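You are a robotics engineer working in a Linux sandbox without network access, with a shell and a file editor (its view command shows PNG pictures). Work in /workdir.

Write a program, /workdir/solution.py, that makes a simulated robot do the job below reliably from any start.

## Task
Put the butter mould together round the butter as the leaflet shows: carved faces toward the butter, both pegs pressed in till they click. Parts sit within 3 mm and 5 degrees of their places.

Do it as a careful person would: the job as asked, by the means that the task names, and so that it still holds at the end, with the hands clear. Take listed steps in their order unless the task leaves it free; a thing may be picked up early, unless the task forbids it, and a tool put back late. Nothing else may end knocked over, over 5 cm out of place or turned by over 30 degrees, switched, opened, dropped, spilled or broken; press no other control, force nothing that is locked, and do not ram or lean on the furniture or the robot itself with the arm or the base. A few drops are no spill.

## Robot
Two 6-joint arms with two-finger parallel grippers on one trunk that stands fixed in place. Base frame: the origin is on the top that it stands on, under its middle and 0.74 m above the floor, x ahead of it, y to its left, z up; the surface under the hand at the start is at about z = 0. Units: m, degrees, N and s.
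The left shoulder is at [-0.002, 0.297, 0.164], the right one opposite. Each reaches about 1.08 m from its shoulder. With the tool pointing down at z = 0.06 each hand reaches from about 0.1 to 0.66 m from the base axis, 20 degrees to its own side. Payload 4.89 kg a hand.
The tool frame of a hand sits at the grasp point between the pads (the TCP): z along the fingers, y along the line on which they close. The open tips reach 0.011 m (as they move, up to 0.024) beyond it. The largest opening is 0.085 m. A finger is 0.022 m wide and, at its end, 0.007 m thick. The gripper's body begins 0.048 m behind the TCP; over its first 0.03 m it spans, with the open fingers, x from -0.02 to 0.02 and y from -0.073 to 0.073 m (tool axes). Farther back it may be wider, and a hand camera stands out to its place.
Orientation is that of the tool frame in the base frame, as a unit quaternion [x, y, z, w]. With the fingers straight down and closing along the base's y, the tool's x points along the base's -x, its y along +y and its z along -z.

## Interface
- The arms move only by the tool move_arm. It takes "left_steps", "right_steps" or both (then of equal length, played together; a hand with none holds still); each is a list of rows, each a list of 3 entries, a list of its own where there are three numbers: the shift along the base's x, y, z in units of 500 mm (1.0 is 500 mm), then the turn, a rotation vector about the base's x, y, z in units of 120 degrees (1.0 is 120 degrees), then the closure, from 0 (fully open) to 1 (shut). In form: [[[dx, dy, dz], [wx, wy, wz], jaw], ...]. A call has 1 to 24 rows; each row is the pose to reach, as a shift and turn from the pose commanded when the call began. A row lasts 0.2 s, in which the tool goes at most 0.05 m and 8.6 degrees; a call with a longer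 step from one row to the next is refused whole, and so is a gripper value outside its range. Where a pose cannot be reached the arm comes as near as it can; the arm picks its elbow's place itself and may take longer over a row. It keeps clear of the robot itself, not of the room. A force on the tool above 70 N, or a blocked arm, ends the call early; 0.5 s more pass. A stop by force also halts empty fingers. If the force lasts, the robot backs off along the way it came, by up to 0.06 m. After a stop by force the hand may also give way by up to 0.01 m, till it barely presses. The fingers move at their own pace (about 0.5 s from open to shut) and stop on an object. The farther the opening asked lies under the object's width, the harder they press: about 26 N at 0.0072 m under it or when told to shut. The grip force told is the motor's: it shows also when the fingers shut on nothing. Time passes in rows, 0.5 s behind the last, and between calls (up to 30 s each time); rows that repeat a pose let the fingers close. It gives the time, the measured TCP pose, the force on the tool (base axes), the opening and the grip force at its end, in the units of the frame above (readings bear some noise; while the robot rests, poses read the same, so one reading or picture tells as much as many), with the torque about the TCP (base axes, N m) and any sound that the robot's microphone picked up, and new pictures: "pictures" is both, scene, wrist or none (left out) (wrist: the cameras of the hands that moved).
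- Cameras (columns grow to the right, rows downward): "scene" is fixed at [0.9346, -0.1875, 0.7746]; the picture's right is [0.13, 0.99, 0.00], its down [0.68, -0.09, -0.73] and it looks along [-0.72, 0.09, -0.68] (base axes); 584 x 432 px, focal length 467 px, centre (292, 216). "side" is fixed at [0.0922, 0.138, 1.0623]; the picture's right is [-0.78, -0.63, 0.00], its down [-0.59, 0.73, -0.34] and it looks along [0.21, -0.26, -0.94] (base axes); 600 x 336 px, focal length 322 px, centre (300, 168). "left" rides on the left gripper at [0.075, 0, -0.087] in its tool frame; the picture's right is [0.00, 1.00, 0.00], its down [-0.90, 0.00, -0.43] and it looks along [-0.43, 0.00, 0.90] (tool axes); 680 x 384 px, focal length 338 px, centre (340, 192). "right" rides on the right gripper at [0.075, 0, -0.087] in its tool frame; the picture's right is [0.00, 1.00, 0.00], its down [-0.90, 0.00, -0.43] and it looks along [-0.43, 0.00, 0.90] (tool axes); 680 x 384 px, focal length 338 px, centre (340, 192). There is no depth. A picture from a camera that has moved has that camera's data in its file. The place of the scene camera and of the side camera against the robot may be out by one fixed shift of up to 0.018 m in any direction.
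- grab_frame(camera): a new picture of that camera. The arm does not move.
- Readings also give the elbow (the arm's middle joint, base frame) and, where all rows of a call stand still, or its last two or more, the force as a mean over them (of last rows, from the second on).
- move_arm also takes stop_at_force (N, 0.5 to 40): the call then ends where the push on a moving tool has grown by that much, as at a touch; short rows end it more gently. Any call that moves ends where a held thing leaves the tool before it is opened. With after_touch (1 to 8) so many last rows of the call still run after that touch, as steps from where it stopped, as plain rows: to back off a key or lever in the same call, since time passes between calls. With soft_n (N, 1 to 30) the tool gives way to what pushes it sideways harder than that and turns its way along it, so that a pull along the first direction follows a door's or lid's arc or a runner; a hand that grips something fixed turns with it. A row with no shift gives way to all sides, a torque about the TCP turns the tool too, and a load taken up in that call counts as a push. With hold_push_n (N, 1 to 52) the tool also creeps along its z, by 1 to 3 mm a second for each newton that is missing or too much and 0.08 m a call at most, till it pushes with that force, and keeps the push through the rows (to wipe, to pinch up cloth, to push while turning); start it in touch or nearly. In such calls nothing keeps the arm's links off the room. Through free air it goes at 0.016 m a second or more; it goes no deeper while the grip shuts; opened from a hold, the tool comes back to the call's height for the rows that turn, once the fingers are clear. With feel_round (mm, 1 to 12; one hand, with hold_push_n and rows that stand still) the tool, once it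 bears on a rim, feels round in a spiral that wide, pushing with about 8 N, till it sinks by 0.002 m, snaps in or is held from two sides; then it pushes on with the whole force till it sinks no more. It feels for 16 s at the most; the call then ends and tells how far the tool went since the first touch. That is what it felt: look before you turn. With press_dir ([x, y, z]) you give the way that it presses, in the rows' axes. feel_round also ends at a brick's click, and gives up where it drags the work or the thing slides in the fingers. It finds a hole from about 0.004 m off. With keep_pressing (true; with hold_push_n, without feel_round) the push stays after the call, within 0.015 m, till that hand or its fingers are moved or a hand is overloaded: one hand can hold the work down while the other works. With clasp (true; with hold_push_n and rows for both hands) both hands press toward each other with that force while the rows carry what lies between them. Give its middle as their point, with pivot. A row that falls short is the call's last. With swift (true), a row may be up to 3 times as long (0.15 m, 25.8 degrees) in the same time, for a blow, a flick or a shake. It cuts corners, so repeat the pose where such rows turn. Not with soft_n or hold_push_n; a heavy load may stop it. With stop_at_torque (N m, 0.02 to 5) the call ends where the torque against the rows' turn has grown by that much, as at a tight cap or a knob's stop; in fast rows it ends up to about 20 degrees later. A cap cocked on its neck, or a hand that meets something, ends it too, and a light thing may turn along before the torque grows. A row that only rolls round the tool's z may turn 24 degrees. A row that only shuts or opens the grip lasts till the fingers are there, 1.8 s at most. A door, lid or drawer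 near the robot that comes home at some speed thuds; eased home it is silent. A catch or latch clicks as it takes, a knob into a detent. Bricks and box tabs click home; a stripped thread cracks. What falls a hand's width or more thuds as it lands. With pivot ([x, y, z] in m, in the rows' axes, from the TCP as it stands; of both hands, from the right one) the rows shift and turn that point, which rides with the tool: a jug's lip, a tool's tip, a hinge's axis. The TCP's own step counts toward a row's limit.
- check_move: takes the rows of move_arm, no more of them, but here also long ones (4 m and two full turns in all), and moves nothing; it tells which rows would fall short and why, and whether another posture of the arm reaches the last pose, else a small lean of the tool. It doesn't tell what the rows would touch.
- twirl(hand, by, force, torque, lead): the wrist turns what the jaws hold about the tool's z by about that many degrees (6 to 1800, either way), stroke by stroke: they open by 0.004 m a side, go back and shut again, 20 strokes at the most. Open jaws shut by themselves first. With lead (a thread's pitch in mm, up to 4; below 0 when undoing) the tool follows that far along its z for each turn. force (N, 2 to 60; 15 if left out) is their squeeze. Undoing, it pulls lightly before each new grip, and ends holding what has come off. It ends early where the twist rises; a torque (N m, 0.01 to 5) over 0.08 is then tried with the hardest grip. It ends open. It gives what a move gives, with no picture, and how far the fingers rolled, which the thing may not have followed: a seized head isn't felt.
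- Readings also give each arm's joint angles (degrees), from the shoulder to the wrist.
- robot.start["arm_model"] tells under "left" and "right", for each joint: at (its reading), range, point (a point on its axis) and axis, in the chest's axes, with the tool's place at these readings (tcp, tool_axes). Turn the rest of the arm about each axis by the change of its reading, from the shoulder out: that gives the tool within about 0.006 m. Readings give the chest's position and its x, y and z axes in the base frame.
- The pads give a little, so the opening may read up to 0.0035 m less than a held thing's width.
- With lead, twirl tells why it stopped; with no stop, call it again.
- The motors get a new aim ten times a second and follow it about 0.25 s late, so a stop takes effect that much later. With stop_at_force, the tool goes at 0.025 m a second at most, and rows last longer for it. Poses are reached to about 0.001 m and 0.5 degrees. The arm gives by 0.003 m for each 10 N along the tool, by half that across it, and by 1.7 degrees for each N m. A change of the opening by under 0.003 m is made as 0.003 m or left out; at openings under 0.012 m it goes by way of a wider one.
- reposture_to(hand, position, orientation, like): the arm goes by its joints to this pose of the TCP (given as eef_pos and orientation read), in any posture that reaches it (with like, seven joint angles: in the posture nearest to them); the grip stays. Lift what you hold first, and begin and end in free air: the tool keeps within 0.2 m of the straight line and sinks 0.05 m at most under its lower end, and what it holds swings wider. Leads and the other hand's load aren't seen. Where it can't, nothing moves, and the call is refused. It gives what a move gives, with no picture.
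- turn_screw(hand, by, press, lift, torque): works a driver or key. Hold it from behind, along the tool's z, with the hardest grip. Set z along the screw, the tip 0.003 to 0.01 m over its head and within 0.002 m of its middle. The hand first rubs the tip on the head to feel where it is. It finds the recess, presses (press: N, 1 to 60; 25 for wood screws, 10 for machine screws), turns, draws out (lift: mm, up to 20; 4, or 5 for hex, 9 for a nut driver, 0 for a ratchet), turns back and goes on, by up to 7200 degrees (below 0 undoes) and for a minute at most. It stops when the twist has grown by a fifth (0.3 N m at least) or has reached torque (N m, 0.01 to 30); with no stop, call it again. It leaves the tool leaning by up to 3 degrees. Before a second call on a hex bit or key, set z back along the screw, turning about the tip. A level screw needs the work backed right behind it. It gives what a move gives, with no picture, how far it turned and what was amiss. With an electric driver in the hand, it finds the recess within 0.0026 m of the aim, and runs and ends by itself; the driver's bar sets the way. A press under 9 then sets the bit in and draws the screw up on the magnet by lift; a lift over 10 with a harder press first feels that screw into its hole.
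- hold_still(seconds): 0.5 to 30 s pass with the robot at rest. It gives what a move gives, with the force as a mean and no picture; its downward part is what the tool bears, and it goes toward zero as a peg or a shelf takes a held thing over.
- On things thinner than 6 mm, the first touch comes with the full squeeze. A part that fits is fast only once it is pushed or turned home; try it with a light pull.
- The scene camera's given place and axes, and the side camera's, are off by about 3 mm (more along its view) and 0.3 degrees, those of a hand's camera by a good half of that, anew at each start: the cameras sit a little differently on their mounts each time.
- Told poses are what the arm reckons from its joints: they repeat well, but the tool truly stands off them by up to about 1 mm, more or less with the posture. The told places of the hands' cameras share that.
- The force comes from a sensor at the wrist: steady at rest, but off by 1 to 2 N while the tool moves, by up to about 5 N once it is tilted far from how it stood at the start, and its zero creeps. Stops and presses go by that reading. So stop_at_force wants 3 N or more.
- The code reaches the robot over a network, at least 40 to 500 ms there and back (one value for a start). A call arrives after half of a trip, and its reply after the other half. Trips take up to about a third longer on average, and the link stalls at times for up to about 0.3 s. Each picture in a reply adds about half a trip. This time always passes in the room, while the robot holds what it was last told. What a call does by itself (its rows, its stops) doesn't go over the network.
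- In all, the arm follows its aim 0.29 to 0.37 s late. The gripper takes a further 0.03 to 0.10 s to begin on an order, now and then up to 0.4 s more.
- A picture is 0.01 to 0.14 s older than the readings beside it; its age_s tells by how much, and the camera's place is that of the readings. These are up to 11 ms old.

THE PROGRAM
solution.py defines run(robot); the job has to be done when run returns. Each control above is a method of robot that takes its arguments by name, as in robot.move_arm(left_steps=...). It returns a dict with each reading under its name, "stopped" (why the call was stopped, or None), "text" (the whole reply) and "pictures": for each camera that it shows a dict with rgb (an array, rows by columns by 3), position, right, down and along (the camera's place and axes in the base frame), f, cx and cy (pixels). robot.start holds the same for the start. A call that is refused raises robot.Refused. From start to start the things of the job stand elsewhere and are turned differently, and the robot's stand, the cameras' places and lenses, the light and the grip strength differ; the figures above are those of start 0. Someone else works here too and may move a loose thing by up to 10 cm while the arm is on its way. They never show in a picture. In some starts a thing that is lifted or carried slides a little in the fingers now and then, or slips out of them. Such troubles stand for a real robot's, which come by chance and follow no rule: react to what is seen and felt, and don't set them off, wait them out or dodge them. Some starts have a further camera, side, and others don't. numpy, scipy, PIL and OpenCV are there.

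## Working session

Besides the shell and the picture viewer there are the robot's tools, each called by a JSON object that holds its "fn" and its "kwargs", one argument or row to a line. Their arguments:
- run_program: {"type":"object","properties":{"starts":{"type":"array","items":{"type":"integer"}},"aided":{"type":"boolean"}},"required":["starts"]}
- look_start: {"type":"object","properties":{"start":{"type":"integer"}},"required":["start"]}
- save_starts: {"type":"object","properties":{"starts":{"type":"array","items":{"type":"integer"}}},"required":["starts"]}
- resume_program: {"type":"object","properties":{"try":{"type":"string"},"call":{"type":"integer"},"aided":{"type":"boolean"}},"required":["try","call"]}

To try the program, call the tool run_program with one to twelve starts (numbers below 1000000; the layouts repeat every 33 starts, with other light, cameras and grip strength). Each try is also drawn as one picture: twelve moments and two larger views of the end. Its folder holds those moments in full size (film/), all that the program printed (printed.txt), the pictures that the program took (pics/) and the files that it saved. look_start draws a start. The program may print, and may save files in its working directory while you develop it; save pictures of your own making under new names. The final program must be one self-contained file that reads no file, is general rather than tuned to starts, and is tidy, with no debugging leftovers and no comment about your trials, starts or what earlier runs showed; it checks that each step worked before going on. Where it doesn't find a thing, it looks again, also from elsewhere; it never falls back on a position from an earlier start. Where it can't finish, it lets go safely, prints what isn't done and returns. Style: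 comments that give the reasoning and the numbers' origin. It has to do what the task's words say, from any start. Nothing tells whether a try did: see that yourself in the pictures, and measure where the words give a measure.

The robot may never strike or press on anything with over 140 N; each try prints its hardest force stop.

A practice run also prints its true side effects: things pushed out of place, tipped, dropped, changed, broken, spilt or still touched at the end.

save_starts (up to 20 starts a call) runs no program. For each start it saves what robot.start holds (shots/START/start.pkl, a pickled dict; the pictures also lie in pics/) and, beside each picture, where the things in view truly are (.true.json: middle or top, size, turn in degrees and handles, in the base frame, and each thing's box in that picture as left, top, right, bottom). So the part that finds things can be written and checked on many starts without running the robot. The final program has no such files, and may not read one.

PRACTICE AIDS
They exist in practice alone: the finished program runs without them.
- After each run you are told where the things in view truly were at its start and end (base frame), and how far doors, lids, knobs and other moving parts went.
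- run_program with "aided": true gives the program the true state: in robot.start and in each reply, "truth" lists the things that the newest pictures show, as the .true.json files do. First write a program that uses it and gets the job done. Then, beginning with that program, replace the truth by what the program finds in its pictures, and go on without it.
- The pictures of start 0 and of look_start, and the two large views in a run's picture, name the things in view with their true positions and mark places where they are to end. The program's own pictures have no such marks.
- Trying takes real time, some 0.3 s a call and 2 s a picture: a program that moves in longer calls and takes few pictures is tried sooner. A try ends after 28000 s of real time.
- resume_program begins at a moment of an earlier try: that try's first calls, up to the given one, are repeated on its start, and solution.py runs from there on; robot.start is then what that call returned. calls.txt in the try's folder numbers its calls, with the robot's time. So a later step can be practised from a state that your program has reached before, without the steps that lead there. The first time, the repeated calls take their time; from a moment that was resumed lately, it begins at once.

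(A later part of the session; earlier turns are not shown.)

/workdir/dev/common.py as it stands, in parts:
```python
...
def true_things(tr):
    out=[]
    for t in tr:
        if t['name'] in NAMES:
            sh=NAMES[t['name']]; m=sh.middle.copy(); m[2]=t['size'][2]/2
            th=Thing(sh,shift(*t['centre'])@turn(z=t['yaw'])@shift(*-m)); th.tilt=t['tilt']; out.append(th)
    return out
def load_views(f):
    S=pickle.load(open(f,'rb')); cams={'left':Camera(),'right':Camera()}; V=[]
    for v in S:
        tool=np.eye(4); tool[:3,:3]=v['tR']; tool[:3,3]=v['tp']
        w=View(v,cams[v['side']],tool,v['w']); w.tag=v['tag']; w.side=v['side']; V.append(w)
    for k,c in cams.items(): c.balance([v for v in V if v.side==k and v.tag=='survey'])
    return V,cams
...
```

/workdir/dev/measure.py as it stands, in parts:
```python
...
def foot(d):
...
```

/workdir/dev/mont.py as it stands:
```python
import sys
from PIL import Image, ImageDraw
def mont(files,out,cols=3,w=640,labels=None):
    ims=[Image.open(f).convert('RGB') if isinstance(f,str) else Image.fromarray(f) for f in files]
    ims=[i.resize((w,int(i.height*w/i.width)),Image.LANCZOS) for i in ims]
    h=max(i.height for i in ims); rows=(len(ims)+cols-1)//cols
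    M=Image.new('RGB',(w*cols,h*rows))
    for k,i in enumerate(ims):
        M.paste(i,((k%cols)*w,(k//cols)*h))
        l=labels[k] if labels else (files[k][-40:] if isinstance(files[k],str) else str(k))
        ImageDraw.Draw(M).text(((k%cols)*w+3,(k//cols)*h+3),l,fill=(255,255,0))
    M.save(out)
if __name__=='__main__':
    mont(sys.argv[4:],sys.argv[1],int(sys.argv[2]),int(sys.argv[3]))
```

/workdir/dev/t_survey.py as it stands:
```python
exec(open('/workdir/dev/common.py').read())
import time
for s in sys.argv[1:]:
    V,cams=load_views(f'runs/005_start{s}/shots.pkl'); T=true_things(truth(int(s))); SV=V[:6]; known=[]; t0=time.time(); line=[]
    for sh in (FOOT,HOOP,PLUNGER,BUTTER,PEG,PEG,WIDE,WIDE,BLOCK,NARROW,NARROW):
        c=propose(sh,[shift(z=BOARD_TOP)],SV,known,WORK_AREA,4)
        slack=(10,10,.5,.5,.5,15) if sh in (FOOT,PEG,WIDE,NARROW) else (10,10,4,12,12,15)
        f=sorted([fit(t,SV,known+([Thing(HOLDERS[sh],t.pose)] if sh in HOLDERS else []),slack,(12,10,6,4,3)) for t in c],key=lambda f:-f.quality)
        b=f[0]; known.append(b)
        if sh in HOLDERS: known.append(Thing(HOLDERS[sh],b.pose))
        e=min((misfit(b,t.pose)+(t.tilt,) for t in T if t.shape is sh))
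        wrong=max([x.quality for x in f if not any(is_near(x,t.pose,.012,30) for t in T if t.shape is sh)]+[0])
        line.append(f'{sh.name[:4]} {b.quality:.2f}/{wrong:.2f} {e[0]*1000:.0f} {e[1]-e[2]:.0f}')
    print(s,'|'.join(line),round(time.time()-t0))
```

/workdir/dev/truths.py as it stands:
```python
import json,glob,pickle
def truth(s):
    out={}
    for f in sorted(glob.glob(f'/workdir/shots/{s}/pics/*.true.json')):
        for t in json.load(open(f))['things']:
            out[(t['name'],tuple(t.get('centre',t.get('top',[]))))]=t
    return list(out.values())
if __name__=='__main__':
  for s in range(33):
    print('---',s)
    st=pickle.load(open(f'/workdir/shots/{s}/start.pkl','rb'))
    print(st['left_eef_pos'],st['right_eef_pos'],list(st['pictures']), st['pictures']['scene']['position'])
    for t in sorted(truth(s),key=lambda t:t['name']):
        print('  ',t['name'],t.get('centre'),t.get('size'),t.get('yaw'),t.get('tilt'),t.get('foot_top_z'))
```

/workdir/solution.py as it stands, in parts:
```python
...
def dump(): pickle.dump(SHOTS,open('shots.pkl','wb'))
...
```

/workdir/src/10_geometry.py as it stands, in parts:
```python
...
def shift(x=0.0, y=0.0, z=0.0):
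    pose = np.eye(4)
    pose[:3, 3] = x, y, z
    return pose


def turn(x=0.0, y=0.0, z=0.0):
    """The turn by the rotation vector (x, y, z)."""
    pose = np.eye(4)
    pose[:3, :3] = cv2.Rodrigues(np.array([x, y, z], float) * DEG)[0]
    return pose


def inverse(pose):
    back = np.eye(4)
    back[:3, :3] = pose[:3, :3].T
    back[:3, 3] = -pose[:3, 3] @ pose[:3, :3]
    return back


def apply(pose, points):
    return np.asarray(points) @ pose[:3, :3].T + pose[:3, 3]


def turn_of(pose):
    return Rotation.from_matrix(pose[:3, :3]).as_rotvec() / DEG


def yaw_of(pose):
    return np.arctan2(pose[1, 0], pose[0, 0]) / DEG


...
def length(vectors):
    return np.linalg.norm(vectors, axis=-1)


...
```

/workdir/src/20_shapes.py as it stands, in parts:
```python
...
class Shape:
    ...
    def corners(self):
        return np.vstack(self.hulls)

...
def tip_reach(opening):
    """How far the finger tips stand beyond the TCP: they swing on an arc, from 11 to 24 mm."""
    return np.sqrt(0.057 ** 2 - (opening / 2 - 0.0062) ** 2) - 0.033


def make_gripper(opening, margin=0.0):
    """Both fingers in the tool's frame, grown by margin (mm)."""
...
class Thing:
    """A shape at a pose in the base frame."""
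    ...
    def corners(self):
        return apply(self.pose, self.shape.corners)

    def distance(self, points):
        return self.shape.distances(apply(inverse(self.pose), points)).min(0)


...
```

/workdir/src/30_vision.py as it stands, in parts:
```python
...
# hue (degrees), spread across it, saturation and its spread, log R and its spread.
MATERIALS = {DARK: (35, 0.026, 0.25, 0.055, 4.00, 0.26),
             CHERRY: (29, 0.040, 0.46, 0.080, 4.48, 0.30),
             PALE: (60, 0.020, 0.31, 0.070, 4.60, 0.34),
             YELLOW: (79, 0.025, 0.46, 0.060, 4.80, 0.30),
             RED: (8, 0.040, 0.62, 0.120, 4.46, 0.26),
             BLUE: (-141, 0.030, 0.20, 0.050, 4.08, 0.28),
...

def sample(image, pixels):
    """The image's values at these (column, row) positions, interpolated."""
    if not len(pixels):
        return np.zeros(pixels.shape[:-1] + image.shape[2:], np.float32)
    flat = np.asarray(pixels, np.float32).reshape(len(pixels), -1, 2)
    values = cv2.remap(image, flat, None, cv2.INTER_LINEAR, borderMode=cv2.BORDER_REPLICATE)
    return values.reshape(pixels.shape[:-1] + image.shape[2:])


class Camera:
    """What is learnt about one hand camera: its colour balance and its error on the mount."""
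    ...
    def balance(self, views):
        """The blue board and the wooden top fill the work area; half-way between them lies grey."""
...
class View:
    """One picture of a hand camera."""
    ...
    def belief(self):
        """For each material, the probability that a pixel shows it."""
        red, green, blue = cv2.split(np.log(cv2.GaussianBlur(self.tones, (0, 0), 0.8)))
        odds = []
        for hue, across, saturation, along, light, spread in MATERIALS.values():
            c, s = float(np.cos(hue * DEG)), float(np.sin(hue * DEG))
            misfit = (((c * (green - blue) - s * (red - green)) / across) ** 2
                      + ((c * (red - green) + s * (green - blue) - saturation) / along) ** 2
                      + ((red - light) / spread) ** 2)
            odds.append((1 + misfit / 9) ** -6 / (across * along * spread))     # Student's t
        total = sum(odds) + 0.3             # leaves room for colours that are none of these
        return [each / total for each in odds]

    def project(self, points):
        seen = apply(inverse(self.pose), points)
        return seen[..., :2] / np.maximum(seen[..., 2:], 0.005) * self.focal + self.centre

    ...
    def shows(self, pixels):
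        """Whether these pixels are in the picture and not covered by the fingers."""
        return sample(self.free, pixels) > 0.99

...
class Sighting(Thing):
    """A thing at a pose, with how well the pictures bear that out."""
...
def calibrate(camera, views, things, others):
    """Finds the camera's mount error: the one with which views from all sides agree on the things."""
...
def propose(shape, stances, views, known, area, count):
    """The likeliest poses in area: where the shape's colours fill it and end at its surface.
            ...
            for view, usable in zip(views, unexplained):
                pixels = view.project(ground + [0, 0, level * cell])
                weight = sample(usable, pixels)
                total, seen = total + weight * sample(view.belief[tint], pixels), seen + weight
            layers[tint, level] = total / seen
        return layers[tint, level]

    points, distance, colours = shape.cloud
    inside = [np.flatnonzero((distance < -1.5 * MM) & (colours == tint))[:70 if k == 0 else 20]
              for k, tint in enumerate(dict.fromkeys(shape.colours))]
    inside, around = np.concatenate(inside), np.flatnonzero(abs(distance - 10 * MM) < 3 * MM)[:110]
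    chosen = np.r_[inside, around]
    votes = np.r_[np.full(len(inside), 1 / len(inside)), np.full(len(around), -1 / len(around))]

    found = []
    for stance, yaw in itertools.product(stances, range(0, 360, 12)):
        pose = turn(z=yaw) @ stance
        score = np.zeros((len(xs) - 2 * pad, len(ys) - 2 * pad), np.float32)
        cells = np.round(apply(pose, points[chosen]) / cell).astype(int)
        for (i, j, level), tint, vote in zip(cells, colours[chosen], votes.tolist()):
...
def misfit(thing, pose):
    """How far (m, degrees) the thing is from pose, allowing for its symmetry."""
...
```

View /tmp/m.png

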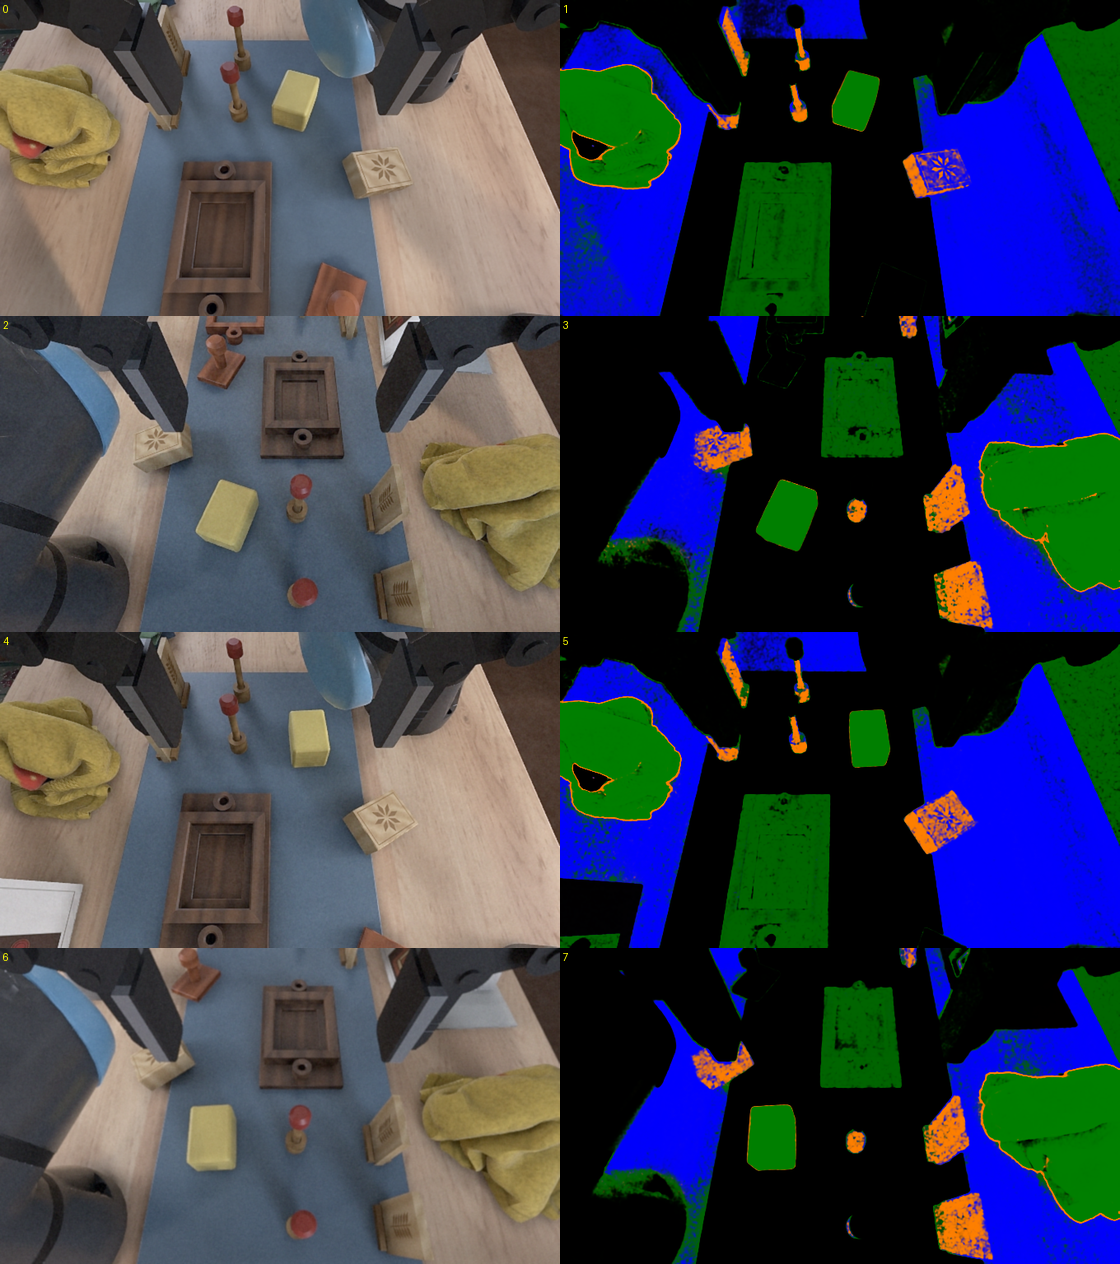

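```bash
cd /workdir && cat > /tmp/t.py <<'E'
exec(open('/workdir/dev/common.py').read())
def st(v,px):
    t=np.log(sample(cv2.GaussianBlur(v.tones,(0,0),.8),px)); a=t[:,0]-t[:,1]; b=t[:,1]-t[:,2]
    return np.c_[np.arctan2(b,a)/DEG,np.hypot(a,b),t[:,0]]
for s in (0,2,4,9,16,19,20,22,28,30,32,29):
    V,cams=load_views(f'runs/005_start{s}/shots.pkl'); T=true_things(truth(int(s)))
    B=[t for t in T if t.shape is BLOCK][0]; out=[]
    for side in cams:
        A=[];C=[]
        for v in V:
            if v.side!=side: continue
            x,y=np.mgrid[-.03:.03:.002,-.02:.02:.002]; p=v.project(apply(B.pose,np.c_[x.ravel(),y.ravel(),np.full(x.size,.03)])); p=p[v.shows(p)]
            if len(p): A.append(st(v,p))
            x,y=np.mgrid[.06:.12:.002,-.3:-.08:.002]; p=v.project(np.c_[x.ravel(),y.ravel(),np.full(x.size,0)]); p=p[v.shows(p)]
            if len(p): C.append(st(v,p))
        A=np.vstack(A);C=np.vstack(C); A=A[A[:,1]>.1]; C=C[(C[:,1]>.1)&(C[:,0]>0)]
        f=lambda A:' '.join(f'{np.median(A[:,k]):.{2 if k else 0}f}±{(np.percentile(A[:,k],84)-np.percentile(A[:,k],16))/2:.{2 if k else 1}f}' for k in range(3))
        out.append(f(A)+' / '+f(C))
    print(s,' || '.join(out))
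E
python /tmp/t.py
```

```text
0 55±1.7 0.29±0.04 5.04±0.10 / 42±2.6 0.21±0.02 5.00±0.06 || 55±10.6 0.22±0.04 4.96±0.31 / 44±3.4 0.19±0.01 4.99±0.05
2 55±1.4 0.26±0.03 4.91±0.11 / 43±2.2 0.20±0.01 5.02±0.06 || 54±95.9 0.25±0.06 4.91±0.23 / 43±2.1 0.18±0.01 5.12±0.10
4 55±1.1 0.26±0.03 4.87±0.08 / 42±1.9 0.18±0.01 5.00±0.05 || 54±95.7 0.24±0.07 4.85±0.26 / 42±2.4 0.17±0.01 5.11±0.05
9 54±2.2 0.25±0.05 4.93±0.11 / 40±4.4 0.18±0.03 4.92±0.07 || 55±92.0 0.22±0.06 4.93±0.50 / 46±5.5 0.18±0.02 5.00±0.09
16 55±2.1 0.27±0.04 5.02±0.12 / 42±2.8 0.20±0.01 5.01±0.06 || 56±2.7 0.24±0.03 5.07±0.10 / 45±4.4 0.18±0.02 5.07±0.04
19 57±1.5 0.26±0.04 4.84±0.09 / 43±3.1 0.21±0.02 4.96±0.06 || 55±2.5 0.26±0.04 4.81±0.11 / 42±3.5 0.18±0.02 5.03±0.08
20 55±1.6 0.25±0.04 4.82±0.10 / 40±2.1 0.17±0.02 4.96±0.06 || 55±2.0 0.25±0.04 4.89±0.12 / 43±2.0 0.16±0.01 5.04±0.05
22 56±2.5 0.27±0.04 5.00±0.10 / 44±3.6 0.20±0.02 4.99±0.06 || 55±85.6 0.23±0.05 4.99±0.28 / 45±5.9 0.18±0.03 5.04±0.05
28 57±2.4 0.24±0.03 4.78±0.08 / 43±2.7 0.19±0.01 5.04±0.07 || 56±3.1 0.26±0.04 4.82±0.13 / 44±2.4 0.17±0.01 5.05±0.04
30 56±2.2 0.25±0.03 4.80±0.09 / 43±2.4 0.18±0.01 4.98±0.05 || 56±1.3 0.25±0.04 4.87±0.13 / 44±1.7 0.18±0.01 5.13±0.08
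32 55±2.3 0.25±0.04 4.90±0.10 / 40±3.0 0.18±0.02 4.99±0.07 || 55±100.4 0.26±0.12 4.86±0.33 / 45±3.4 0.17±0.01 5.04±0.10
29 56±1.5 0.27±0.04 4.99±0.09 / 42±2.2 0.18±0.01 5.07±0.06 || 55±3.4 0.26±0.06 4.90±0.15 / 44±2.4 0.17±0.01 5.03±0.04
```

```bash
cd /workdir && python - <<'E'
p='src/30_vision.py'; s=open(p).read()
a=s.index("MATERIALS = {"); b=s.index("def sample(")
s=s[:a]+'''MATERIALS = [(DARK, 35, 0.026, 0.25, 0.055, 4.00, 0.26),
             (CHERRY, 29, 0.040, 0.46, 0.080, 4.48, 0.30),
             (PALE, 61, 0.020, 0.32, 0.070, 4.55, 0.32),        # in the shade
             (PALE, 56, 0.012, 0.25, 0.045, 4.92, 0.16),        # facing the light
             (YELLOW, 79, 0.025, 0.46, 0.060, 4.80, 0.30),
             (RED, 8, 0.040, 0.62, 0.120, 4.46, 0.26),
             (BLUE, -141, 0.030, 0.20, 0.050, 4.08, 0.28),
             (TABLE, 45, 0.015, 0.20, 0.040, 4.88, 0.20),
             (BLACK, 20, 0.040, 0.02, 0.050, 4.00, 0.70)]


'''+s[b:]
s=s.replace('''        odds = []
        for hue, across, saturation, along, light, spread in MATERIALS.values():''','''        odds = [0.0] * (BLACK + 1)
        for tint, hue, across, saturation, along, light, spread in MATERIALS:''')
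s=s.replace("odds.append((1 + misfit / 9) ** -6 / (across * along * spread))     # Student's t","odds[tint] += (1 + off / 9) ** -6 / (across * along * spread)       # Student's t")
s=s.replace('''            misfit = (((c * (green - blue) - s * (red - green)) / across) ** 2
                      + ((c * (red - green) + s * (green - blue) - saturation) / along) ** 2
                      + ((red - light) / spread) ** 2)''','''            off = (((c * (green - blue) - s * (red - green)) / across) ** 2
                   + ((c * (red - green) + s * (green - blue) - saturation) / along) ** 2
                   + ((red - light) / spread) ** 2)''')
s=s.replace('''    inside = [np.flatnonzero((distance < -1.5 * MM) & (colours == tint))[:70 if k == 0 else 20]
              for k, tint in enumerate(dict.fromkeys(shape.colours))]
    inside, around = np.concatenate(inside), np.flatnonzero(abs(distance - 10 * MM) < 3 * MM)[:110]
''','''    inside = np.flatnonzero(distance < -1.5 * MM)[:90]
    around = np.flatnonzero(abs(distance - 10 * MM) < 3 * MM)[:110]
''')
open(p,'w').write(s)
E
cat > src/40_arm.py <<'E'


# ------------------------------------------------------------------------------------------------
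# Moving
# ------------------------------------------------------------------------------------------------

FULL_OPENING = 85 * MM
DOWN = turn(y=180)                  # the fingers straight down, closing along y
ROW_SHIFT, ROW_TURN = 0.035, 7.0    # a row may go 0.05 m and 8.6 degrees
WRIST_BACK, WRIST_ASIDE = 0.242, 0.134      # from arm_model: behind the TCP, off the arm's plane


class Setback(Exception):
    """Something did not go as meant; the part has to be looked for and tried again."""


def upright(point, yaw):
    return shift(*point) @ turn(z=yaw) @ DOWN


def at_height(pose, z):
    return shift(z=z - pose[2, 3]) @ pose


def yaw_and_lean(pose):
    """Splits a tool's turn into turn(z=yaw) @ turn(*lean) @ DOWN."""
    _, _, z, w = Rotation.from_matrix((pose @ DOWN)[:3, :3]).as_quat()
    yaw = 2 * np.arctan2(z, w) / DEG
    return yaw, turn_of(turn(z=-yaw) @ pose @ DOWN)


def straight(start, goal, stride=ROW_SHIFT):
    way, turned = goal[:3, 3] - start[:3, 3], turn_of(inverse(start) @ goal)
    count = int(max(length(way) / stride, length(turned) / ROW_TURN)) + 1
    return [shift(*way * k / count) @ start @ turn(*turned * k / count) for k in range(1, count + 1)]


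class Arm:
    """One arm with its gripper and camera."""

    def __init__(self, robot, side):
        self.robot, self.side = robot, side
        self.sign = 1 if side == "left" else -1
        first_joint = robot.start["arm_model"][side]["point"][0]
        self.base = np.add(robot.start["chest position"], first_joint)[:2]
        self.camera = Camera()
        self.jaw = 0.0
        self.read(robot.start)

    def read(self, reply):
        self.reply = reply
        self.pose = shift(*reply[self.side + "_eef_pos"])
        self.pose[:3, :3] = Rotation.from_quat(reply[self.side + "_orientation"]).as_matrix()
        self.opening = reply[self.side + "_grip_width"]
        self.force = np.array(reply[self.side + "_force"])

    def look(self):
        picture = self.robot.grab_frame(camera=self.side)["pictures"][self.side]
        return View(picture, self.camera, self.pose, self.opening)

    def polar(self, pose):
        """Radius, bearing and height about the arm's base, the wrist's twist and the tool's lean."""
        x, y = pose[:2, 3] - self.base
        wrist = apply(pose, [0, 0, -WRIST_BACK])[:2] - self.base
        plane = np.arctan2(*wrist[::-1]) + self.sign * np.arcsin(min(1, WRIST_ASIDE / length(wrist)))
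        yaw, lean = yaw_and_lean(pose)
        twist = (yaw - plane / DEG + 180) % 360 - 180
        return np.array([np.hypot(x, y), np.arctan2(y, x), pose[2, 3], twist + plane / DEG, *lean]), twist

    def arc(self, start, goal):
        """A way round the arm's own base, with the wrist turning the way that its stops allow."""
        first = self.polar(start)[0]
        change = self.polar(goal)[0] - first
        way = length(change[:3] * [1, first[0] + max(change[0], 0), 1])
        count = int(max(way / ROW_SHIFT, (abs(change[3]) + length(change[4:])) / ROW_TURN)) + 1
        poses = []
        for k in range(1, count + 1):
            radius, bearing, z, yaw, *lean = first + change * k / count
            x, y = self.base + radius * np.array([np.cos(bearing), np.sin(bearing)])
            poses.append(shift(x, y, z) @ turn(z=yaw) @ turn(*lean) @ DOWN)
        return poses

    def steps(self, poses):
        # Rows count from the pose last commanded. In free air that is the pose read, but for a
        # small error that every move then takes back.
        return {self.side + "_steps": [[((pose[:3, 3] - self.pose[:3, 3]) / 0.5).tolist(),
                                        (turn_of(pose @ inverse(self.pose)) / 120).tolist(), self.jaw]
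                                       for pose in poses]}

    def reaches(self, poses):
        try:
            return "fall short" not in self.robot.check_move(**self.steps(poses))["text"]
        except self.robot.Refused:
            return False

    def play(self, poses, **options):
        """Goes through the poses; gives the reason if that was stopped."""
        for k in range(0, len(poses), 24):
            self.read(self.robot.move_arm(**self.steps(poses[k:k + 24]), **options))
            if self.reply["stopped"]:
                return self.reply["stopped"]
        return None

    def follow(self, poses, **options):
        """Goes through the poses, where nothing should be in the way."""
        stopped = self.play(poses, **options)
        if stopped:
            raise Setback(stopped)
        left = inverse(self.pose) @ poses[-1]
        if length(left[:3, 3]) > 12 * MM or length(turn_of(left)) > 5:
            raise Setback("the arm fell short")

    def move(self, goal, stride=ROW_SHIFT, **options):
        self.follow(straight(self.pose, goal, stride), **options)

    def settle(self, goal):
        """Moves to goal and takes out the millimetre by which a single move may miss it."""
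        for _ in range(3):
            left = inverse(self.pose) @ goal
            if length(left[:3, 3]) > 0.3 * MM or length(turn_of(left)) > 0.15:
                self.move(goal, 10 * MM)

    def route(self, goal, height):
        """Up to height, across, and down to goal."""
        start, end = at_height(self.pose, height), at_height(goal, height)
        return straight(self.pose, start) + self.arc(start, end) + straight(end, goal)

    def open_to(self, opening):
        self.jaw = float(np.clip(1 - opening / FULL_OPENING, 0, 1))
        self.play([self.pose] * 2)
E
(OMP_NUM_THREADS=1 python dev/t_survey.py 2 9 16  > /tmp/a.txt 2>&1 & OMP_NUM_THREADS=1 python dev/t_survey.py 22 28 30 > /tmp/b.txt 2>&1; wait; cat /tmp/a.txt /tmp/b.txt)
```

```text
2 foot 0.59/0.35 3 0|hoop 0.76/0.16 4 0|plun 0.74/0.36 4 -0|butt 0.54/0.20 3 4|peg 0.57/0.07 1 0|peg 0.54/0.12 2 0|wide 0.71/0.36 2 3|wide 0.61/0.33 3 0|rose 0.62/0.22 3 2|narr 0.75/0.45 2 0|narr 0.74/0.45 1 0 9
9 foot 0.81/0.58 1 0|hoop 0.89/0.18 2 0|plun 0.83/0.38 2 0|butt 0.65/0.34 1 4|peg 0.80/0.24 1 0|peg 0.81/0.24 1 0|wide 0.77/0.40 2 0|wide 0.78/0.41 1 1|rose 0.61/0.32 2 2|narr 0.89/0.50 1 0|narr 0.83/0.50 1 0 9
16 foot 0.68/0.43 1 0|hoop 0.79/0.17 1 0|plun 0.87/0.39 2 1|butt 0.69/0.44 3 1|peg 0.80/0.05 2 0|peg 0.77/0.05 2 0|wide 0.72/0.41 1 0|wide 0.56/0.29 2 1|rose 0.79/0.47 2 1|narr 0.76/0.46 2 0|narr 0.70/0.42 3 0 9
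22 foot 0.68/0.44 1 1|hoop 0.66/0.19 3 2|plun 0.57/0.34 2 5|butt 0.59/0.38 1 2|peg 0.71/0.05 2 0|peg 0.67/0.25 1 0|wide 0.73/0.39 2 1|wide 0.64/0.36 3 0|rose 0.54/0.30 2 -6|narr 0.79/0.47 1 1|narr 0.79/0.47 2 1 9
28 foot 0.54/0.38 2 1|hoop 0.68/0.20 1 0|plun 0.71/0.38 1 1|butt 0.64/0.33 2 3|peg 0.55/0.06 3 0|peg 0.53/0.06 3 0|wide 0.63/0.32 2 0|wide 0.34/0.34 15 11|rose 0.72/0.29 2 1|narr 0.75/0.45 4 0|narr 0.73/0.40 4 2 9
30 foot 0.74/0.47 2 0|hoop 0.80/0.18 2 1|plun 0.84/0.37 2 0|butt 0.70/0.25 3 2|peg 0.75/0.07 2 0|peg 0.68/0.07 1 0|wide 0.77/0.44 2 0|wide 0.72/0.44 1 0|rose 0.79/0.31 2 2|narr 0.70/0.45 1 0|narr 0.70/0.42 1 1 9
```

```bash
cd /workdir && cat > src/50_job.py <<'E'


STEPS = [(BLOCK, shift(z=12 * MM), 24),
         (BUTTER, shift(z=42 * MM), 12),
         (WIDE, shift(0, 33.4 * MM, 16 * MM), 82),
         (WIDE, HALF_TURN @ shift(0, 33.4 * MM, 16 * MM), 82),
         (NARROW, turn(z=90) @ shift(0, 43.2 * MM, 16 * MM), 98),
         (NARROW, turn(z=-90) @ shift(0, 43.2 * MM, 16 * MM), 98),
         (HOOP, shift(z=75 * MM), 42),
         (PEG, shift(EAR * MM, 0, 12 * MM), 88),
         (PEG, shift(-EAR * MM, 0, 12 * MM), 88),
         (PLUNGER, shift(z=88 * MM), 26)]
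LEVEL, FREE = (10, 10, 0.5, 0.5, 0.5, 15), (10, 10, 4, 12, 12, 15)


def grips(shape):
    # (x, tip height, width, yaws)
    table = {BLOCK: [(0, 17, 55, (0, 180)), (0, 17, 75, (90, 270))],
             BUTTER: [(0, 16, 52, (0, 180)), (0, 16, 72, (90, 270))],
             WIDE: [(0, 75, 10, (0, 180))], NARROW: [(0, 75, 10, (0, 180))],
             HOOP: [(EAR, 2, 28, (0,)), (-EAR, 2, 28, (180,))],
             PEG: [(0, 84, 22, range(0, 360, 30))],
             PLUNGER: [(0, 38, 30, (0, 90, 180, 270))]}
    for rank, (x, tip, width, yaws) in enumerate(table[shape]):
        for yaw, pitch in itertools.product(yaws, (0, 15, -15)):
            yield (upright((x * MM, 0, (tip + 11 * abs(np.sin(pitch * DEG))) * MM), yaw) @ turn(y=pitch) @ shift(z=-tip_reach(width * MM)),
                   width * MM, (rank if shape is not HOOP else 0) + abs(pitch) / 15)


def hand_points(opening):
    points = []
    for hull in make_gripper(opening).hulls:
        rings = hull.reshape(-1, 4, 3)
        for low, high in zip(rings, rings[1:]):
            for k in np.linspace(0, 1, 4):
                ring = low + (high - low) * k
                points += [ring, (ring + np.roll(ring, 1, 0)) / 2]
    camera = np.mgrid[0.04:0.101:0.015, -0.03:0.031:0.015, -0.08:-0.079:1].reshape(3, -1).T
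    return np.vstack(points + [camera])


class Job:
    def __init__(self, robot):
        self.arms = self.left, self.right = Arm(robot, "left"), Arm(robot, "right")
        self.foot, self.loose, self.holders, self.placed = None, [], [], []
        self.active = None

    def things(self, but=None):
        return [t for t in [self.foot, *self.loose, *self.holders, *self.placed] if t is not None and t is not but]

    def park(self, arm):
        bearing = 30 if arm is self.left else -130
        spot = arm.base + 0.48 * np.array([np.cos(bearing * DEG), np.sin(bearing * DEG)])
        arm.follow(arm.route(upright((*spot, 0.35), bearing), max(0.35, arm.pose[2, 3])))

    def use(self, arm):
        if self.active is not arm:
            self.park(self.left if arm is self.right else self.right)
            self.active = arm

    def search(self, shape, views, area=WORK_AREA):
        known = self.things()
        found = []
        for guess in propose(shape, [shift(z=BOARD_TOP)], views, known, area, 5):
            others = known + ([Thing(HOLDERS[shape], guess.pose)] if shape in HOLDERS else [])
            found.append(fit(guess, views, others, LEVEL if shape in (FOOT, *HOLDERS) else FREE, (12, 10, 6, 4, 3)))
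        if not found:
            return None
        best = max(found, key=lambda f: f.quality)
        for yaw in (-10, 10):
            guess = Thing(shape, best.pose @ turn(z=yaw))
            others = known + ([Thing(HOLDERS[shape], guess.pose)] if shape in HOLDERS else [])
            found.append(fit(guess, views, others, LEVEL if shape in (FOOT, *HOLDERS) else FREE, (12, 10, 6, 4, 3)))
        return max(found, key=lambda f: f.quality)

    def survey(self):
        views = {}
        for arm, stops in ((self.right, ((0.32, -0.55, 90), (0.30, -0.36, 20), (0.32, -0.30, 150), (0.36, -0.12, -40), (0.30, -0.15, 90))),
                           (self.left, ((0.30, 0.25, -90), (0.30, 0.08, -10), (0.32, 0.02, -160), (0.34, -0.14, 40), (0.28, -0.17, -90)))):
            self.use(arm)
            views[arm] = []
            for x, y, yaw in stops:
                arm.follow(arm.route(upright((x, y, 0.27), yaw), max(0.27, arm.pose[2, 3])))
                views[arm].append(arm.look())
            arm.camera.balance(views[arm])
        both = views[self.left] + views[self.right]
        self.foot = self.search(FOOT, both)
        for arm in self.arms:
            calibrate(arm.camera, views[arm], [self.foot], [])
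        for shape in (HOOP, PLUNGER, BUTTER, PEG, PEG, WIDE, WIDE, NARROW, NARROW, BLOCK):
            part = self.search(shape, both)
            self.loose.append(part)
            if shape in HOLDERS:
                self.holders.append(Thing(HOLDERS[shape], part.pose))
        for arm in self.arms:
            calibrate(arm.camera, views[arm], [self.foot] + [t for t in self.loose if t.shape in HOLDERS],
                      self.holders + [t for t in self.loose if t.shape not in HOLDERS])

    def clearance(self, tool, opening, but):
        points = apply(tool, hand_points(opening))
        return min(t.distance(points).min() for t in self.things(but))

    def height(self, part, grip):
        hang = (grip[2, 3] - part.shape.corners[:, 2]).max()
        return max(t.corners[:, 2].max() for t in self.things(part)) + 0.02 + hang

    def choose(self, part, seat):
        options = []
        spins = [turn(z=a) for a in (0, 90, 180, 270)]
        for arm, (grip, width, cost) in itertools.product(self.arms, grips(part.shape)):
            sames = [s for s in part.shape.alike if s[2, 2] > 0]
            if part.shape is PEG:
                sames = [s @ turn(z=-yaw_of(grip)) for s in spins]
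            for same in sames:
                take, put = part.pose @ grip, self.foot.pose @ seat @ same @ grip
                room = self.clearance(take, min(FULL_OPENING, width + 0.02), part)
                (a, twist_a), (b, twist_b) = arm.polar(take), arm.polar(put)
                if room > 2 * MM and max(abs(twist_a), abs(twist_b)) < 160:
                    options.append((cost + 3 * abs(a[0] - 0.5) + max(0, 0.02 - room) * 100 + (abs(twist_a) + abs(twist_b)) / 900, arm, grip, width, same))
        for _, arm, grip, width, same in sorted(options, key=lambda o: o[0]):
            self.use(arm)
            take, put = part.pose @ grip, self.foot.pose @ seat @ same @ grip
            height = self.height(part, grip)
            way = arm.route(at_height(take, height), max(height, arm.pose[2, 3]))
            carry = arm.arc(at_height(take, height), at_height(put, height))
            if arm.reaches(way[::-8][::-1] + [take, at_height(take, height)] + carry[::-8][::-1] + [put]):
                return arm, grip, width, same
        raise Setback("no grip")

    def pick(self, arm, part, grip, width):
        height = self.height(part, grip)
        arm.jaw = 0.0
        above = part.pose @ grip @ shift(z=-0.12)
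        arm.follow(arm.route(above, max(above[2, 3], arm.pose[2, 3])))
        views = [arm.look()]
        slack = (6, 6, 1, 3, 3, 6) if part.shape in HOLDERS else (6, 6, 1.5, 4, 4, 8)
        for back in (0.045, None):
            seen = fit(part, views, self.things(part), slack, (20, 12, 8, 5, 3, 3))
            if seen.quality < 0.4:
                raise Setback(f"the {part.shape.name} is not where it was")
            part.pose = seen.pose
            if back:
                arm.jaw = max(0.0, 1 - (width + 0.02) / FULL_OPENING)
                arm.settle(part.pose @ grip @ shift(z=-back))
                views.append(arm.look())
        arm.move(part.pose @ grip @ shift(z=-0.035))
        arm.move(part.pose @ grip, 4 * MM, stop_at_force=8)
        arm.settle(part.pose @ grip)
        arm.open_to(width - (3 * MM if part.shape is BUTTER else 9 * MM))
        if abs(arm.opening - width + 1.5 * MM) > 3.5 * MM:
            raise Setback("missed")
        load = inverse(arm.pose) @ part.pose
        self.loose.remove(part)
        arm.move(shift(z=0.03) @ arm.pose, 8 * MM)
        arm.move(at_height(arm.pose, height), 20 * MM)
        return load, height

    def find_foot(self, views, extra):
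        seen = fit(self.foot, views, self.things(self.foot) + extra, (3, 3, 0.3, 0.1, 0.1, 1.5), (10, 6, 4, 3, 2))
        moved = seen.pose @ inverse(self.foot.pose)
        for thing in [self.foot, *self.placed]:
            thing.pose = moved @ thing.pose

    def measure(self, arm, shape, load):
        view = arm.look()
        spin = 4 if shape in (HOOP, PLUNGER) else 0.5
        held = fit(Thing(shape, arm.pose @ load), [view], self.things(), (2, 0.7, 1, 0.7, 3, spin), (20, 12, 8, 5, 3, 3), arm.pose @ shift(z=0.015))
        self.find_foot([view], [held])
        return inverse(arm.pose) @ held.pose

    def assemble(self, shape, seat, lift):
        part = min((t for t in self.loose if t.shape is shape), key=lambda t: length(t.middle - self.foot.middle))
        arm, grip, width, same = self.choose(part, seat)
        load, height = self.pick(arm, part, grip, width)

        def tool(z, y=0):
            return self.foot.pose @ seat @ shift(0, y * MM, z * MM) @ same @ inverse(load)
        out = 1.5 if shape in (WIDE, NARROW) else 0
        arm.follow(arm.route(tool(lift, out), max(height, tool(lift)[2, 3])))
        load = self.measure(arm, shape, load)
        arm.settle(tool(lift - 3, out))
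        load = self.measure(arm, shape, load)
        arm.settle(tool(lift - 3, out))
        way = straight(arm.pose, tool(-3), 2 * MM)
        if out:
            way = straight(arm.pose, tool(22, out), 2.5 * MM) + straight(tool(22, out), tool(16), 2 * MM) + straight(tool(16), tool(-3), 1.5 * MM)
        stopped = arm.play(way, stop_at_force=6)
        print("   down:", stopped, (inverse(self.foot.pose @ seat) @ arm.pose @ load)[:3, 3].round(4) / MM, arm.force)
        arm.look()
        self.placed.append(Thing(shape, arm.pose @ load))
        arm.open_to(width + 6 * MM)
        arm.move(shift(z=0.035) @ arm.pose, 8 * MM)
        if shape is PEG:
            arm.open_to(0)
            top = apply(self.placed[-1].pose, (0, 0, 0.104))
            over = upright(top + (0, 0, tip_reach(0) + 0.003), yaw_and_lean(arm.pose)[0])
            arm.settle(over)
            for k in range(8):
                arm.play(straight(arm.pose, shift(z=-0.004) @ arm.pose, 1.1 * MM))
                print("   press", round((arm.pose[2, 3] - tip_reach(0) - 0.104 - self.foot.pose[2, 3]) / MM, 1), arm.force, arm.reply["stopped"], {k: v for k, v in arm.reply.items() if not k.startswith(("left", "right", "chest", "text", "pictures", "truth", "time", "stopped"))})
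                if arm.force[2] > 50:
                    break
            arm.play(straight(arm.pose, shift(z=0.05) @ arm.pose, 10 * MM))
        arm.jaw = 0.0
        arm.move(shift(z=0.04) @ arm.pose)
        view = arm.look()
        self.find_foot([view], [])
        seen = fit(self.placed[-1], [view], self.things(self.placed[-1]), (2, 2, 1, 1, 1, 2))
        self.placed[-1].pose = seen.pose
        print("   placed", shape.name, np.round(misfit(seen, self.foot.pose @ seat), 4))


def run(robot):
    job = Job(robot)
    job.survey()
    for step in STEPS:
        try:
            job.assemble(*step)
        except Setback as trouble:
            print("SETBACK", step[0].name, trouble)
            job.active.look()
            job.active.move(at_height(job.active.pose, 0.28))
            job.active.look()
            return
E
cat > dev/hook.py <<'E'


# ---- dev hook ----
import pickle as _pk, traceback as _tb, sys as _sys, time as _time
np.set_printoptions(precision=1, suppress=True, linewidth=200)
_SHOTS = []
def _look(self):
    rep = self.robot.grab_frame(camera=self.side)
    pic = dict(rep["pictures"][self.side])
    v = View(pic, self.camera, self.pose, self.opening)
    pic.update(tag=_sys._getframe(1).f_code.co_name, side=self.side, tp=self.pose[:3, 3].copy(), tR=self.pose[:3, :3].copy(), w=self.opening, truth=rep.get("truth"), mount=self.camera.mount, gain=self.camera.gain)
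    v.index = len(_SHOTS); v.truth = rep.get("truth"); _SHOTS.append(pic)
    return v
Arm.look = _look
_FITS = []
_fit = fit
def fit(thing, views, others, slack, *a, **k):
    r = _fit(thing, views, others, slack, *a, **k)
    who = _sys._getframe(1).f_code.co_name
    if who not in ("search", "<listcomp>", "<genexpr>"):
        d = inverse(thing.pose) @ r.pose
        print(f"     {who} {thing.shape.name} v{[v.index for v in views]} e{r.edge_share:.2f} c{r.colour_share:.2f} n{r.seen:.0f} moved", d[:3, 3] / MM, turn_of(d))
        _FITS.append((who, thing.shape.name, thing.pose.copy(), r.pose.copy(), [v.index for v in views], [(o.shape.name, o.pose.copy()) for o in others], slack, a))
    return r
_run = run
def run(robot):
    global _JOB
    _init = Job.__init__
    def init(self, robot):
        global _JOB
        _JOB = self; _init(self, robot)
    Job.__init__ = init
    _survey = Job.survey
    def survey(self, *a):
        r = _survey(self, *a)
        print("survey", " ".join(f"{t.shape.name[:4]}{getattr(t,'quality',0):.2f}" for t in [self.foot] + self.loose), *[(a.camera.mount[:3, 3] / MM, turn_of(a.camera.mount) * 10) for a in self.arms])
        return r
    Job.survey = survey
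    _open = Arm.open_to
    def open_to(self, w):
        _open(self, w); print(f"     {self.side} grip {w/MM:.1f} -> {self.opening/MM:.1f} F{self.reply[self.side+'_finger_force']}", self.force, 't', self.reply['time'])
    Arm.open_to = open_to
    _read = Arm.read
    def read(self, reply):
        _read(self, reply)
        x = {k: v for k, v in reply.items() if v and not k.startswith(("left", "right", "chest", "text", "pictures", "truth", "time", "arm_model"))}
        if x: print("     REPLY", self.side, x, self.pose[:3, 3] / MM, self.force, round(self.opening / MM, 1), 't', reply['time'])
    Arm.read = read
    try:
        _run(robot)
    except Exception:
        _tb.print_exc(file=_sys.stdout)
    _pk.dump(_SHOTS, open("shots.pkl", "wb")); _pk.dump(_FITS, open("fits.pkl", "wb"))
    print("cpu", round(_time.process_time()))
E
cat > dev/build.sh <<'E'
#!/bin/sh
cd /workdir; if [ "$1" = final ]; then cat src/*.py > solution.py; else cat src/*.py dev/hook.py > solution.py; fi; python -c "import ast;ast.parse(open('/workdir/solution.py').read())"; wc -l solution.py
E
chmod +x dev/build.sh; dev/build.sh; df -h /workdir | tail -1
```

```text
1058 solution.py
/dev/vda        252G  2.3G   79G   3% /
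```

{"fn": "run_program", "kwargs": {
  "starts": [15],
  "aided": true
}}

```text
start 15: the program ran to its end; ended at 106 s after 42 calls; force stops 0; side effects: none; picture: runs/008_start15/film.png
truly, at the start (base frame, m): carved rosette block middle [0.21, -0.215, 0.027], turned -90.0 degrees; cold butter pat middle [0.216, -0.319, 0.035], turned -90.0 degrees; wide mould side middle [0.448, 0.065, 0.057], turned -90.0 degrees; wide mould side middle [0.363, 0.125, 0.057], turned -90.0 degrees; narrow mould side middle [0.448, -0.315, 0.057], turned -90.0 degrees; narrow mould side middle [0.448, -0.415, 0.057], turned -90.0 degrees; mould hoop middle [0.185, 0.127, 0.02], turned 112.0 degrees; butter plunger middle [0.162, -0.058, 0.044], turned -73.0 degrees; locking peg middle [0.34, -0.315, 0.064], turned -90.0 degrees; locking peg middle [0.34, -0.415, 0.064], turned -90.0 degrees; butter mould leaflet middle [0.613, 0.018, 0.133], turned -87.0 degrees; folded green t-shirt middle [0.595, -0.62, 0.031], turned 91.0 degrees; folded blue t-shirt middle [0.585, -0.624, 0.01], turned 89.0 degrees; yellow t-shirt middle [0.608, -0.295, 0.032], its own corners (two of the hem, then the upper outer ends) [[0.547, -0.298, 0.002], [0.601, -0.293, 0.001], [0.642, -0.396, 0.001], [0.558, -0.217, 0.001]], the middle of its top edge [0.691, -0.304, 0.003], 19% lying open; butter mould foot middle [0.35, -0.135, 0.027], turned -90.0 degrees; blue dairy board middle [0.32, -0.135, 0.018], turned -90.0 degrees
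truly, at the end (base frame, m): carved rosette block middle [0.22, -0.152, 0.027], turned -90.0 degrees; cold butter pat middle [0.216, -0.319, 0.035], turned -90.0 degrees; wide mould side middle [0.448, 0.065, 0.057], turned -90.0 degrees; wide mould side middle [0.363, 0.125, 0.057], turned -90.0 degrees; narrow mould side middle [0.448, -0.315, 0.057], turned -90.0 degrees; narrow mould side middle [0.448, -0.415, 0.057], turned -90.0 degrees; mould hoop middle [0.185, 0.127, 0.02], turned 112.0 degrees; butter plunger middle [0.162, -0.058, 0.044], turned -73.0 degrees; locking peg middle [0.34, -0.315, 0.064], turned -90.0 degrees; locking peg middle [0.34, -0.415, 0.064], turned -90.0 degrees; butter mould foot middle [0.35, -0.135, 0.027], turned -90.0 degrees; blue dairy board middle [0.32, -0.135, 0.018], turned -90.0 degrees
survey foot0.58 hoop0.90 plun0.86 butt0.74 peg0.79 peg0.76 wide0.81 wide0.81 narr0.86 narr0.73 rose0.83 (array([-0.8,  1.2,  2.7]), array([-1. ,  0.6, -1. ])) (array([-0.8, -0.7, -0.8]), array([-0.8, -0.7, -1.8]))
     pick rosette block v[10] e0.94 c1.00 n72 moved [-0.2 -0.5 -0.3] [ 0.7 -0.1 -0.5]
     pick rosette block v[10, 11] e0.48 c0.59 n144 moved [ 0.   0.  -0.1] [ 0. -0.  0.]
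     left grip 46.0 -> 46.4 F0.0 [-0.1  0.   0.1] t 103.2
SETBACK rosette block missed
cpu 20
```

```bash
cd /workdir && python - <<'E'
p='src/50_job.py'; s=open(p).read()
s=s.replace('''            if seen.quality < 0.4:
                raise Setback(f"the {part.shape.name} is not where it was")
''','''            if Sighting(part.shape, seen.pose, views[-1:], self.things(part)).quality < 0.5:
                raise Moved(part)
''')
s=s.replace('''class Job:
''','''class Moved(Setback):
    pass


class Job:
''')
s=s.replace('''        arm, grip, width, same = self.choose(part, seat)
        load, height = self.pick(arm, part, grip, width)
''','''        for _ in range(3):
            arm, grip, width, same = self.choose(part, seat)
            try:
                load, height = self.pick(arm, part, grip, width)
                break
            except Moved:
                print("MOVED", shape.name)
                self.loose.remove(part)
                views = self.tour()
                part = self.search(shape, views[self.left] + views[self.right])
                self.loose.append(part)
''')
s=s.replace('''    def survey(self):
        views = {}
''','''    def tour(self):
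        views = {}
''')
s=s.replace('''            views[arm] = []
''','''            views[arm] = []
            arm.jaw = 0.0
''')
s=s.replace('''            arm.camera.balance(views[arm])
''','''        return views

    def survey(self):
        views = self.tour()
        for arm in self.arms:
            arm.camera.balance(views[arm])
''')
open(p,'w').write(s)
p='dev/hook.py'; s=open(p).read()
s=s.replace('''_SHOTS = []
''','''_SHOTS = []
_LOG = open("log.txt", "w")
_print = print
def print(*a, **k):
    _print(*a, file=_LOG, flush=True)
    if not str(a[0]).startswith((" ", "survey", "cpu")): _print(*a)
''')
open(p,'w').write(s)
E
dev/build.sh
```

```text
1082 solution.py
```

{"fn": "run_program", "kwargs": {
  "starts": [15],
  "aided": true
}}

```text
start 15: the program ran to its end; ended at 274 s after 166 calls; force stops 0; side effects: none; picture: runs/009_start15/film.png
truly, at the start (base frame, m): carved rosette block middle [0.21, -0.215, 0.027], turned -90.0 degrees; cold butter pat middle [0.216, -0.319, 0.035], turned -90.0 degrees; wide mould side middle [0.448, 0.065, 0.057], turned -90.0 degrees; wide mould side middle [0.363, 0.125, 0.057], turned -90.0 degrees; narrow mould side middle [0.448, -0.315, 0.057], turned -90.0 degrees; narrow mould side middle [0.448, -0.415, 0.057], turned -90.0 degrees; mould hoop middle [0.185, 0.127, 0.02], turned 112.0 degrees; butter plunger middle [0.162, -0.058, 0.044], turned -73.0 degrees; locking peg middle [0.34, -0.315, 0.064], turned -90.0 degrees; locking peg middle [0.34, -0.415, 0.064], turned -90.0 degrees; butter mould leaflet middle [0.613, 0.018, 0.133], turned -87.0 degrees; folded green t-shirt middle [0.595, -0.62, 0.031], turned 91.0 degrees; folded blue t-shirt middle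 [0.585, -0.624, 0.01], turned 89.0 degrees; yellow t-shirt middle [0.608, -0.295, 0.032], its own corners (two of the hem, then the upper outer ends) [[0.547, -0.298, 0.002], [0.601, -0.293, 0.001], [0.642, -0.396, 0.001], [0.558, -0.217, 0.001]], the middle of its top edge [0.691, -0.304, 0.003], 19% lying open; butter mould foot middle [0.35, -0.135, 0.027], turned -90.0 degrees; blue dairy board middle [0.32, -0.135, 0.018], turned -90.0 degrees
truly, at the end (base frame, m): carved rosette block middle [0.35, -0.136, 0.039], turned -90.0 degrees; cold butter pat middle [0.348, -0.133, 0.077], turned -91.0 degrees; wide mould side middle [0.314, -0.135, 0.075], turned 90.0 degrees; wide mould side middle [0.385, -0.135, 0.075], turned -90.0 degrees; narrow mould side middle [0.448, -0.315, 0.057], turned -90.0 degrees; narrow mould side middle [0.448, -0.415, 0.057], turned -90.0 degrees; mould hoop middle [0.185, 0.127, 0.02], turned 112.0 degrees; butter plunger middle [0.162, -0.058, 0.044], turned -73.0 degrees; locking peg middle [0.34, -0.315, 0.064], turned -90.0 degrees; locking peg middle [0.34, -0.415, 0.064], turned -90.0 degrees; yellow t-shirt middle [0.608, -0.295, 0.032], its own corners (two of the hem, then the upper outer ends) [[0.547, -0.298, 0.002], [0.601, -0.293, 0.001], [0.642, -0.396, 0.001], [0.558, -0.217, 0.001]], the middle of its top edge [0.691, -0.304, 0.003], 19% lying open; butter mould foot middle [0.35, -0.135, 0.027], turned -90.0 degrees; blue dairy board middle [0.32, -0.135, 0.018], turned -90.0 degrees; butter mould leaflet middle [0.613, 0.018, 0.133], turned -87.0 degrees; folded green t-shirt middle [0.595, -0.62, 0.031], turned 91.0 degrees
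SETBACK narrow side the arm fell short
```

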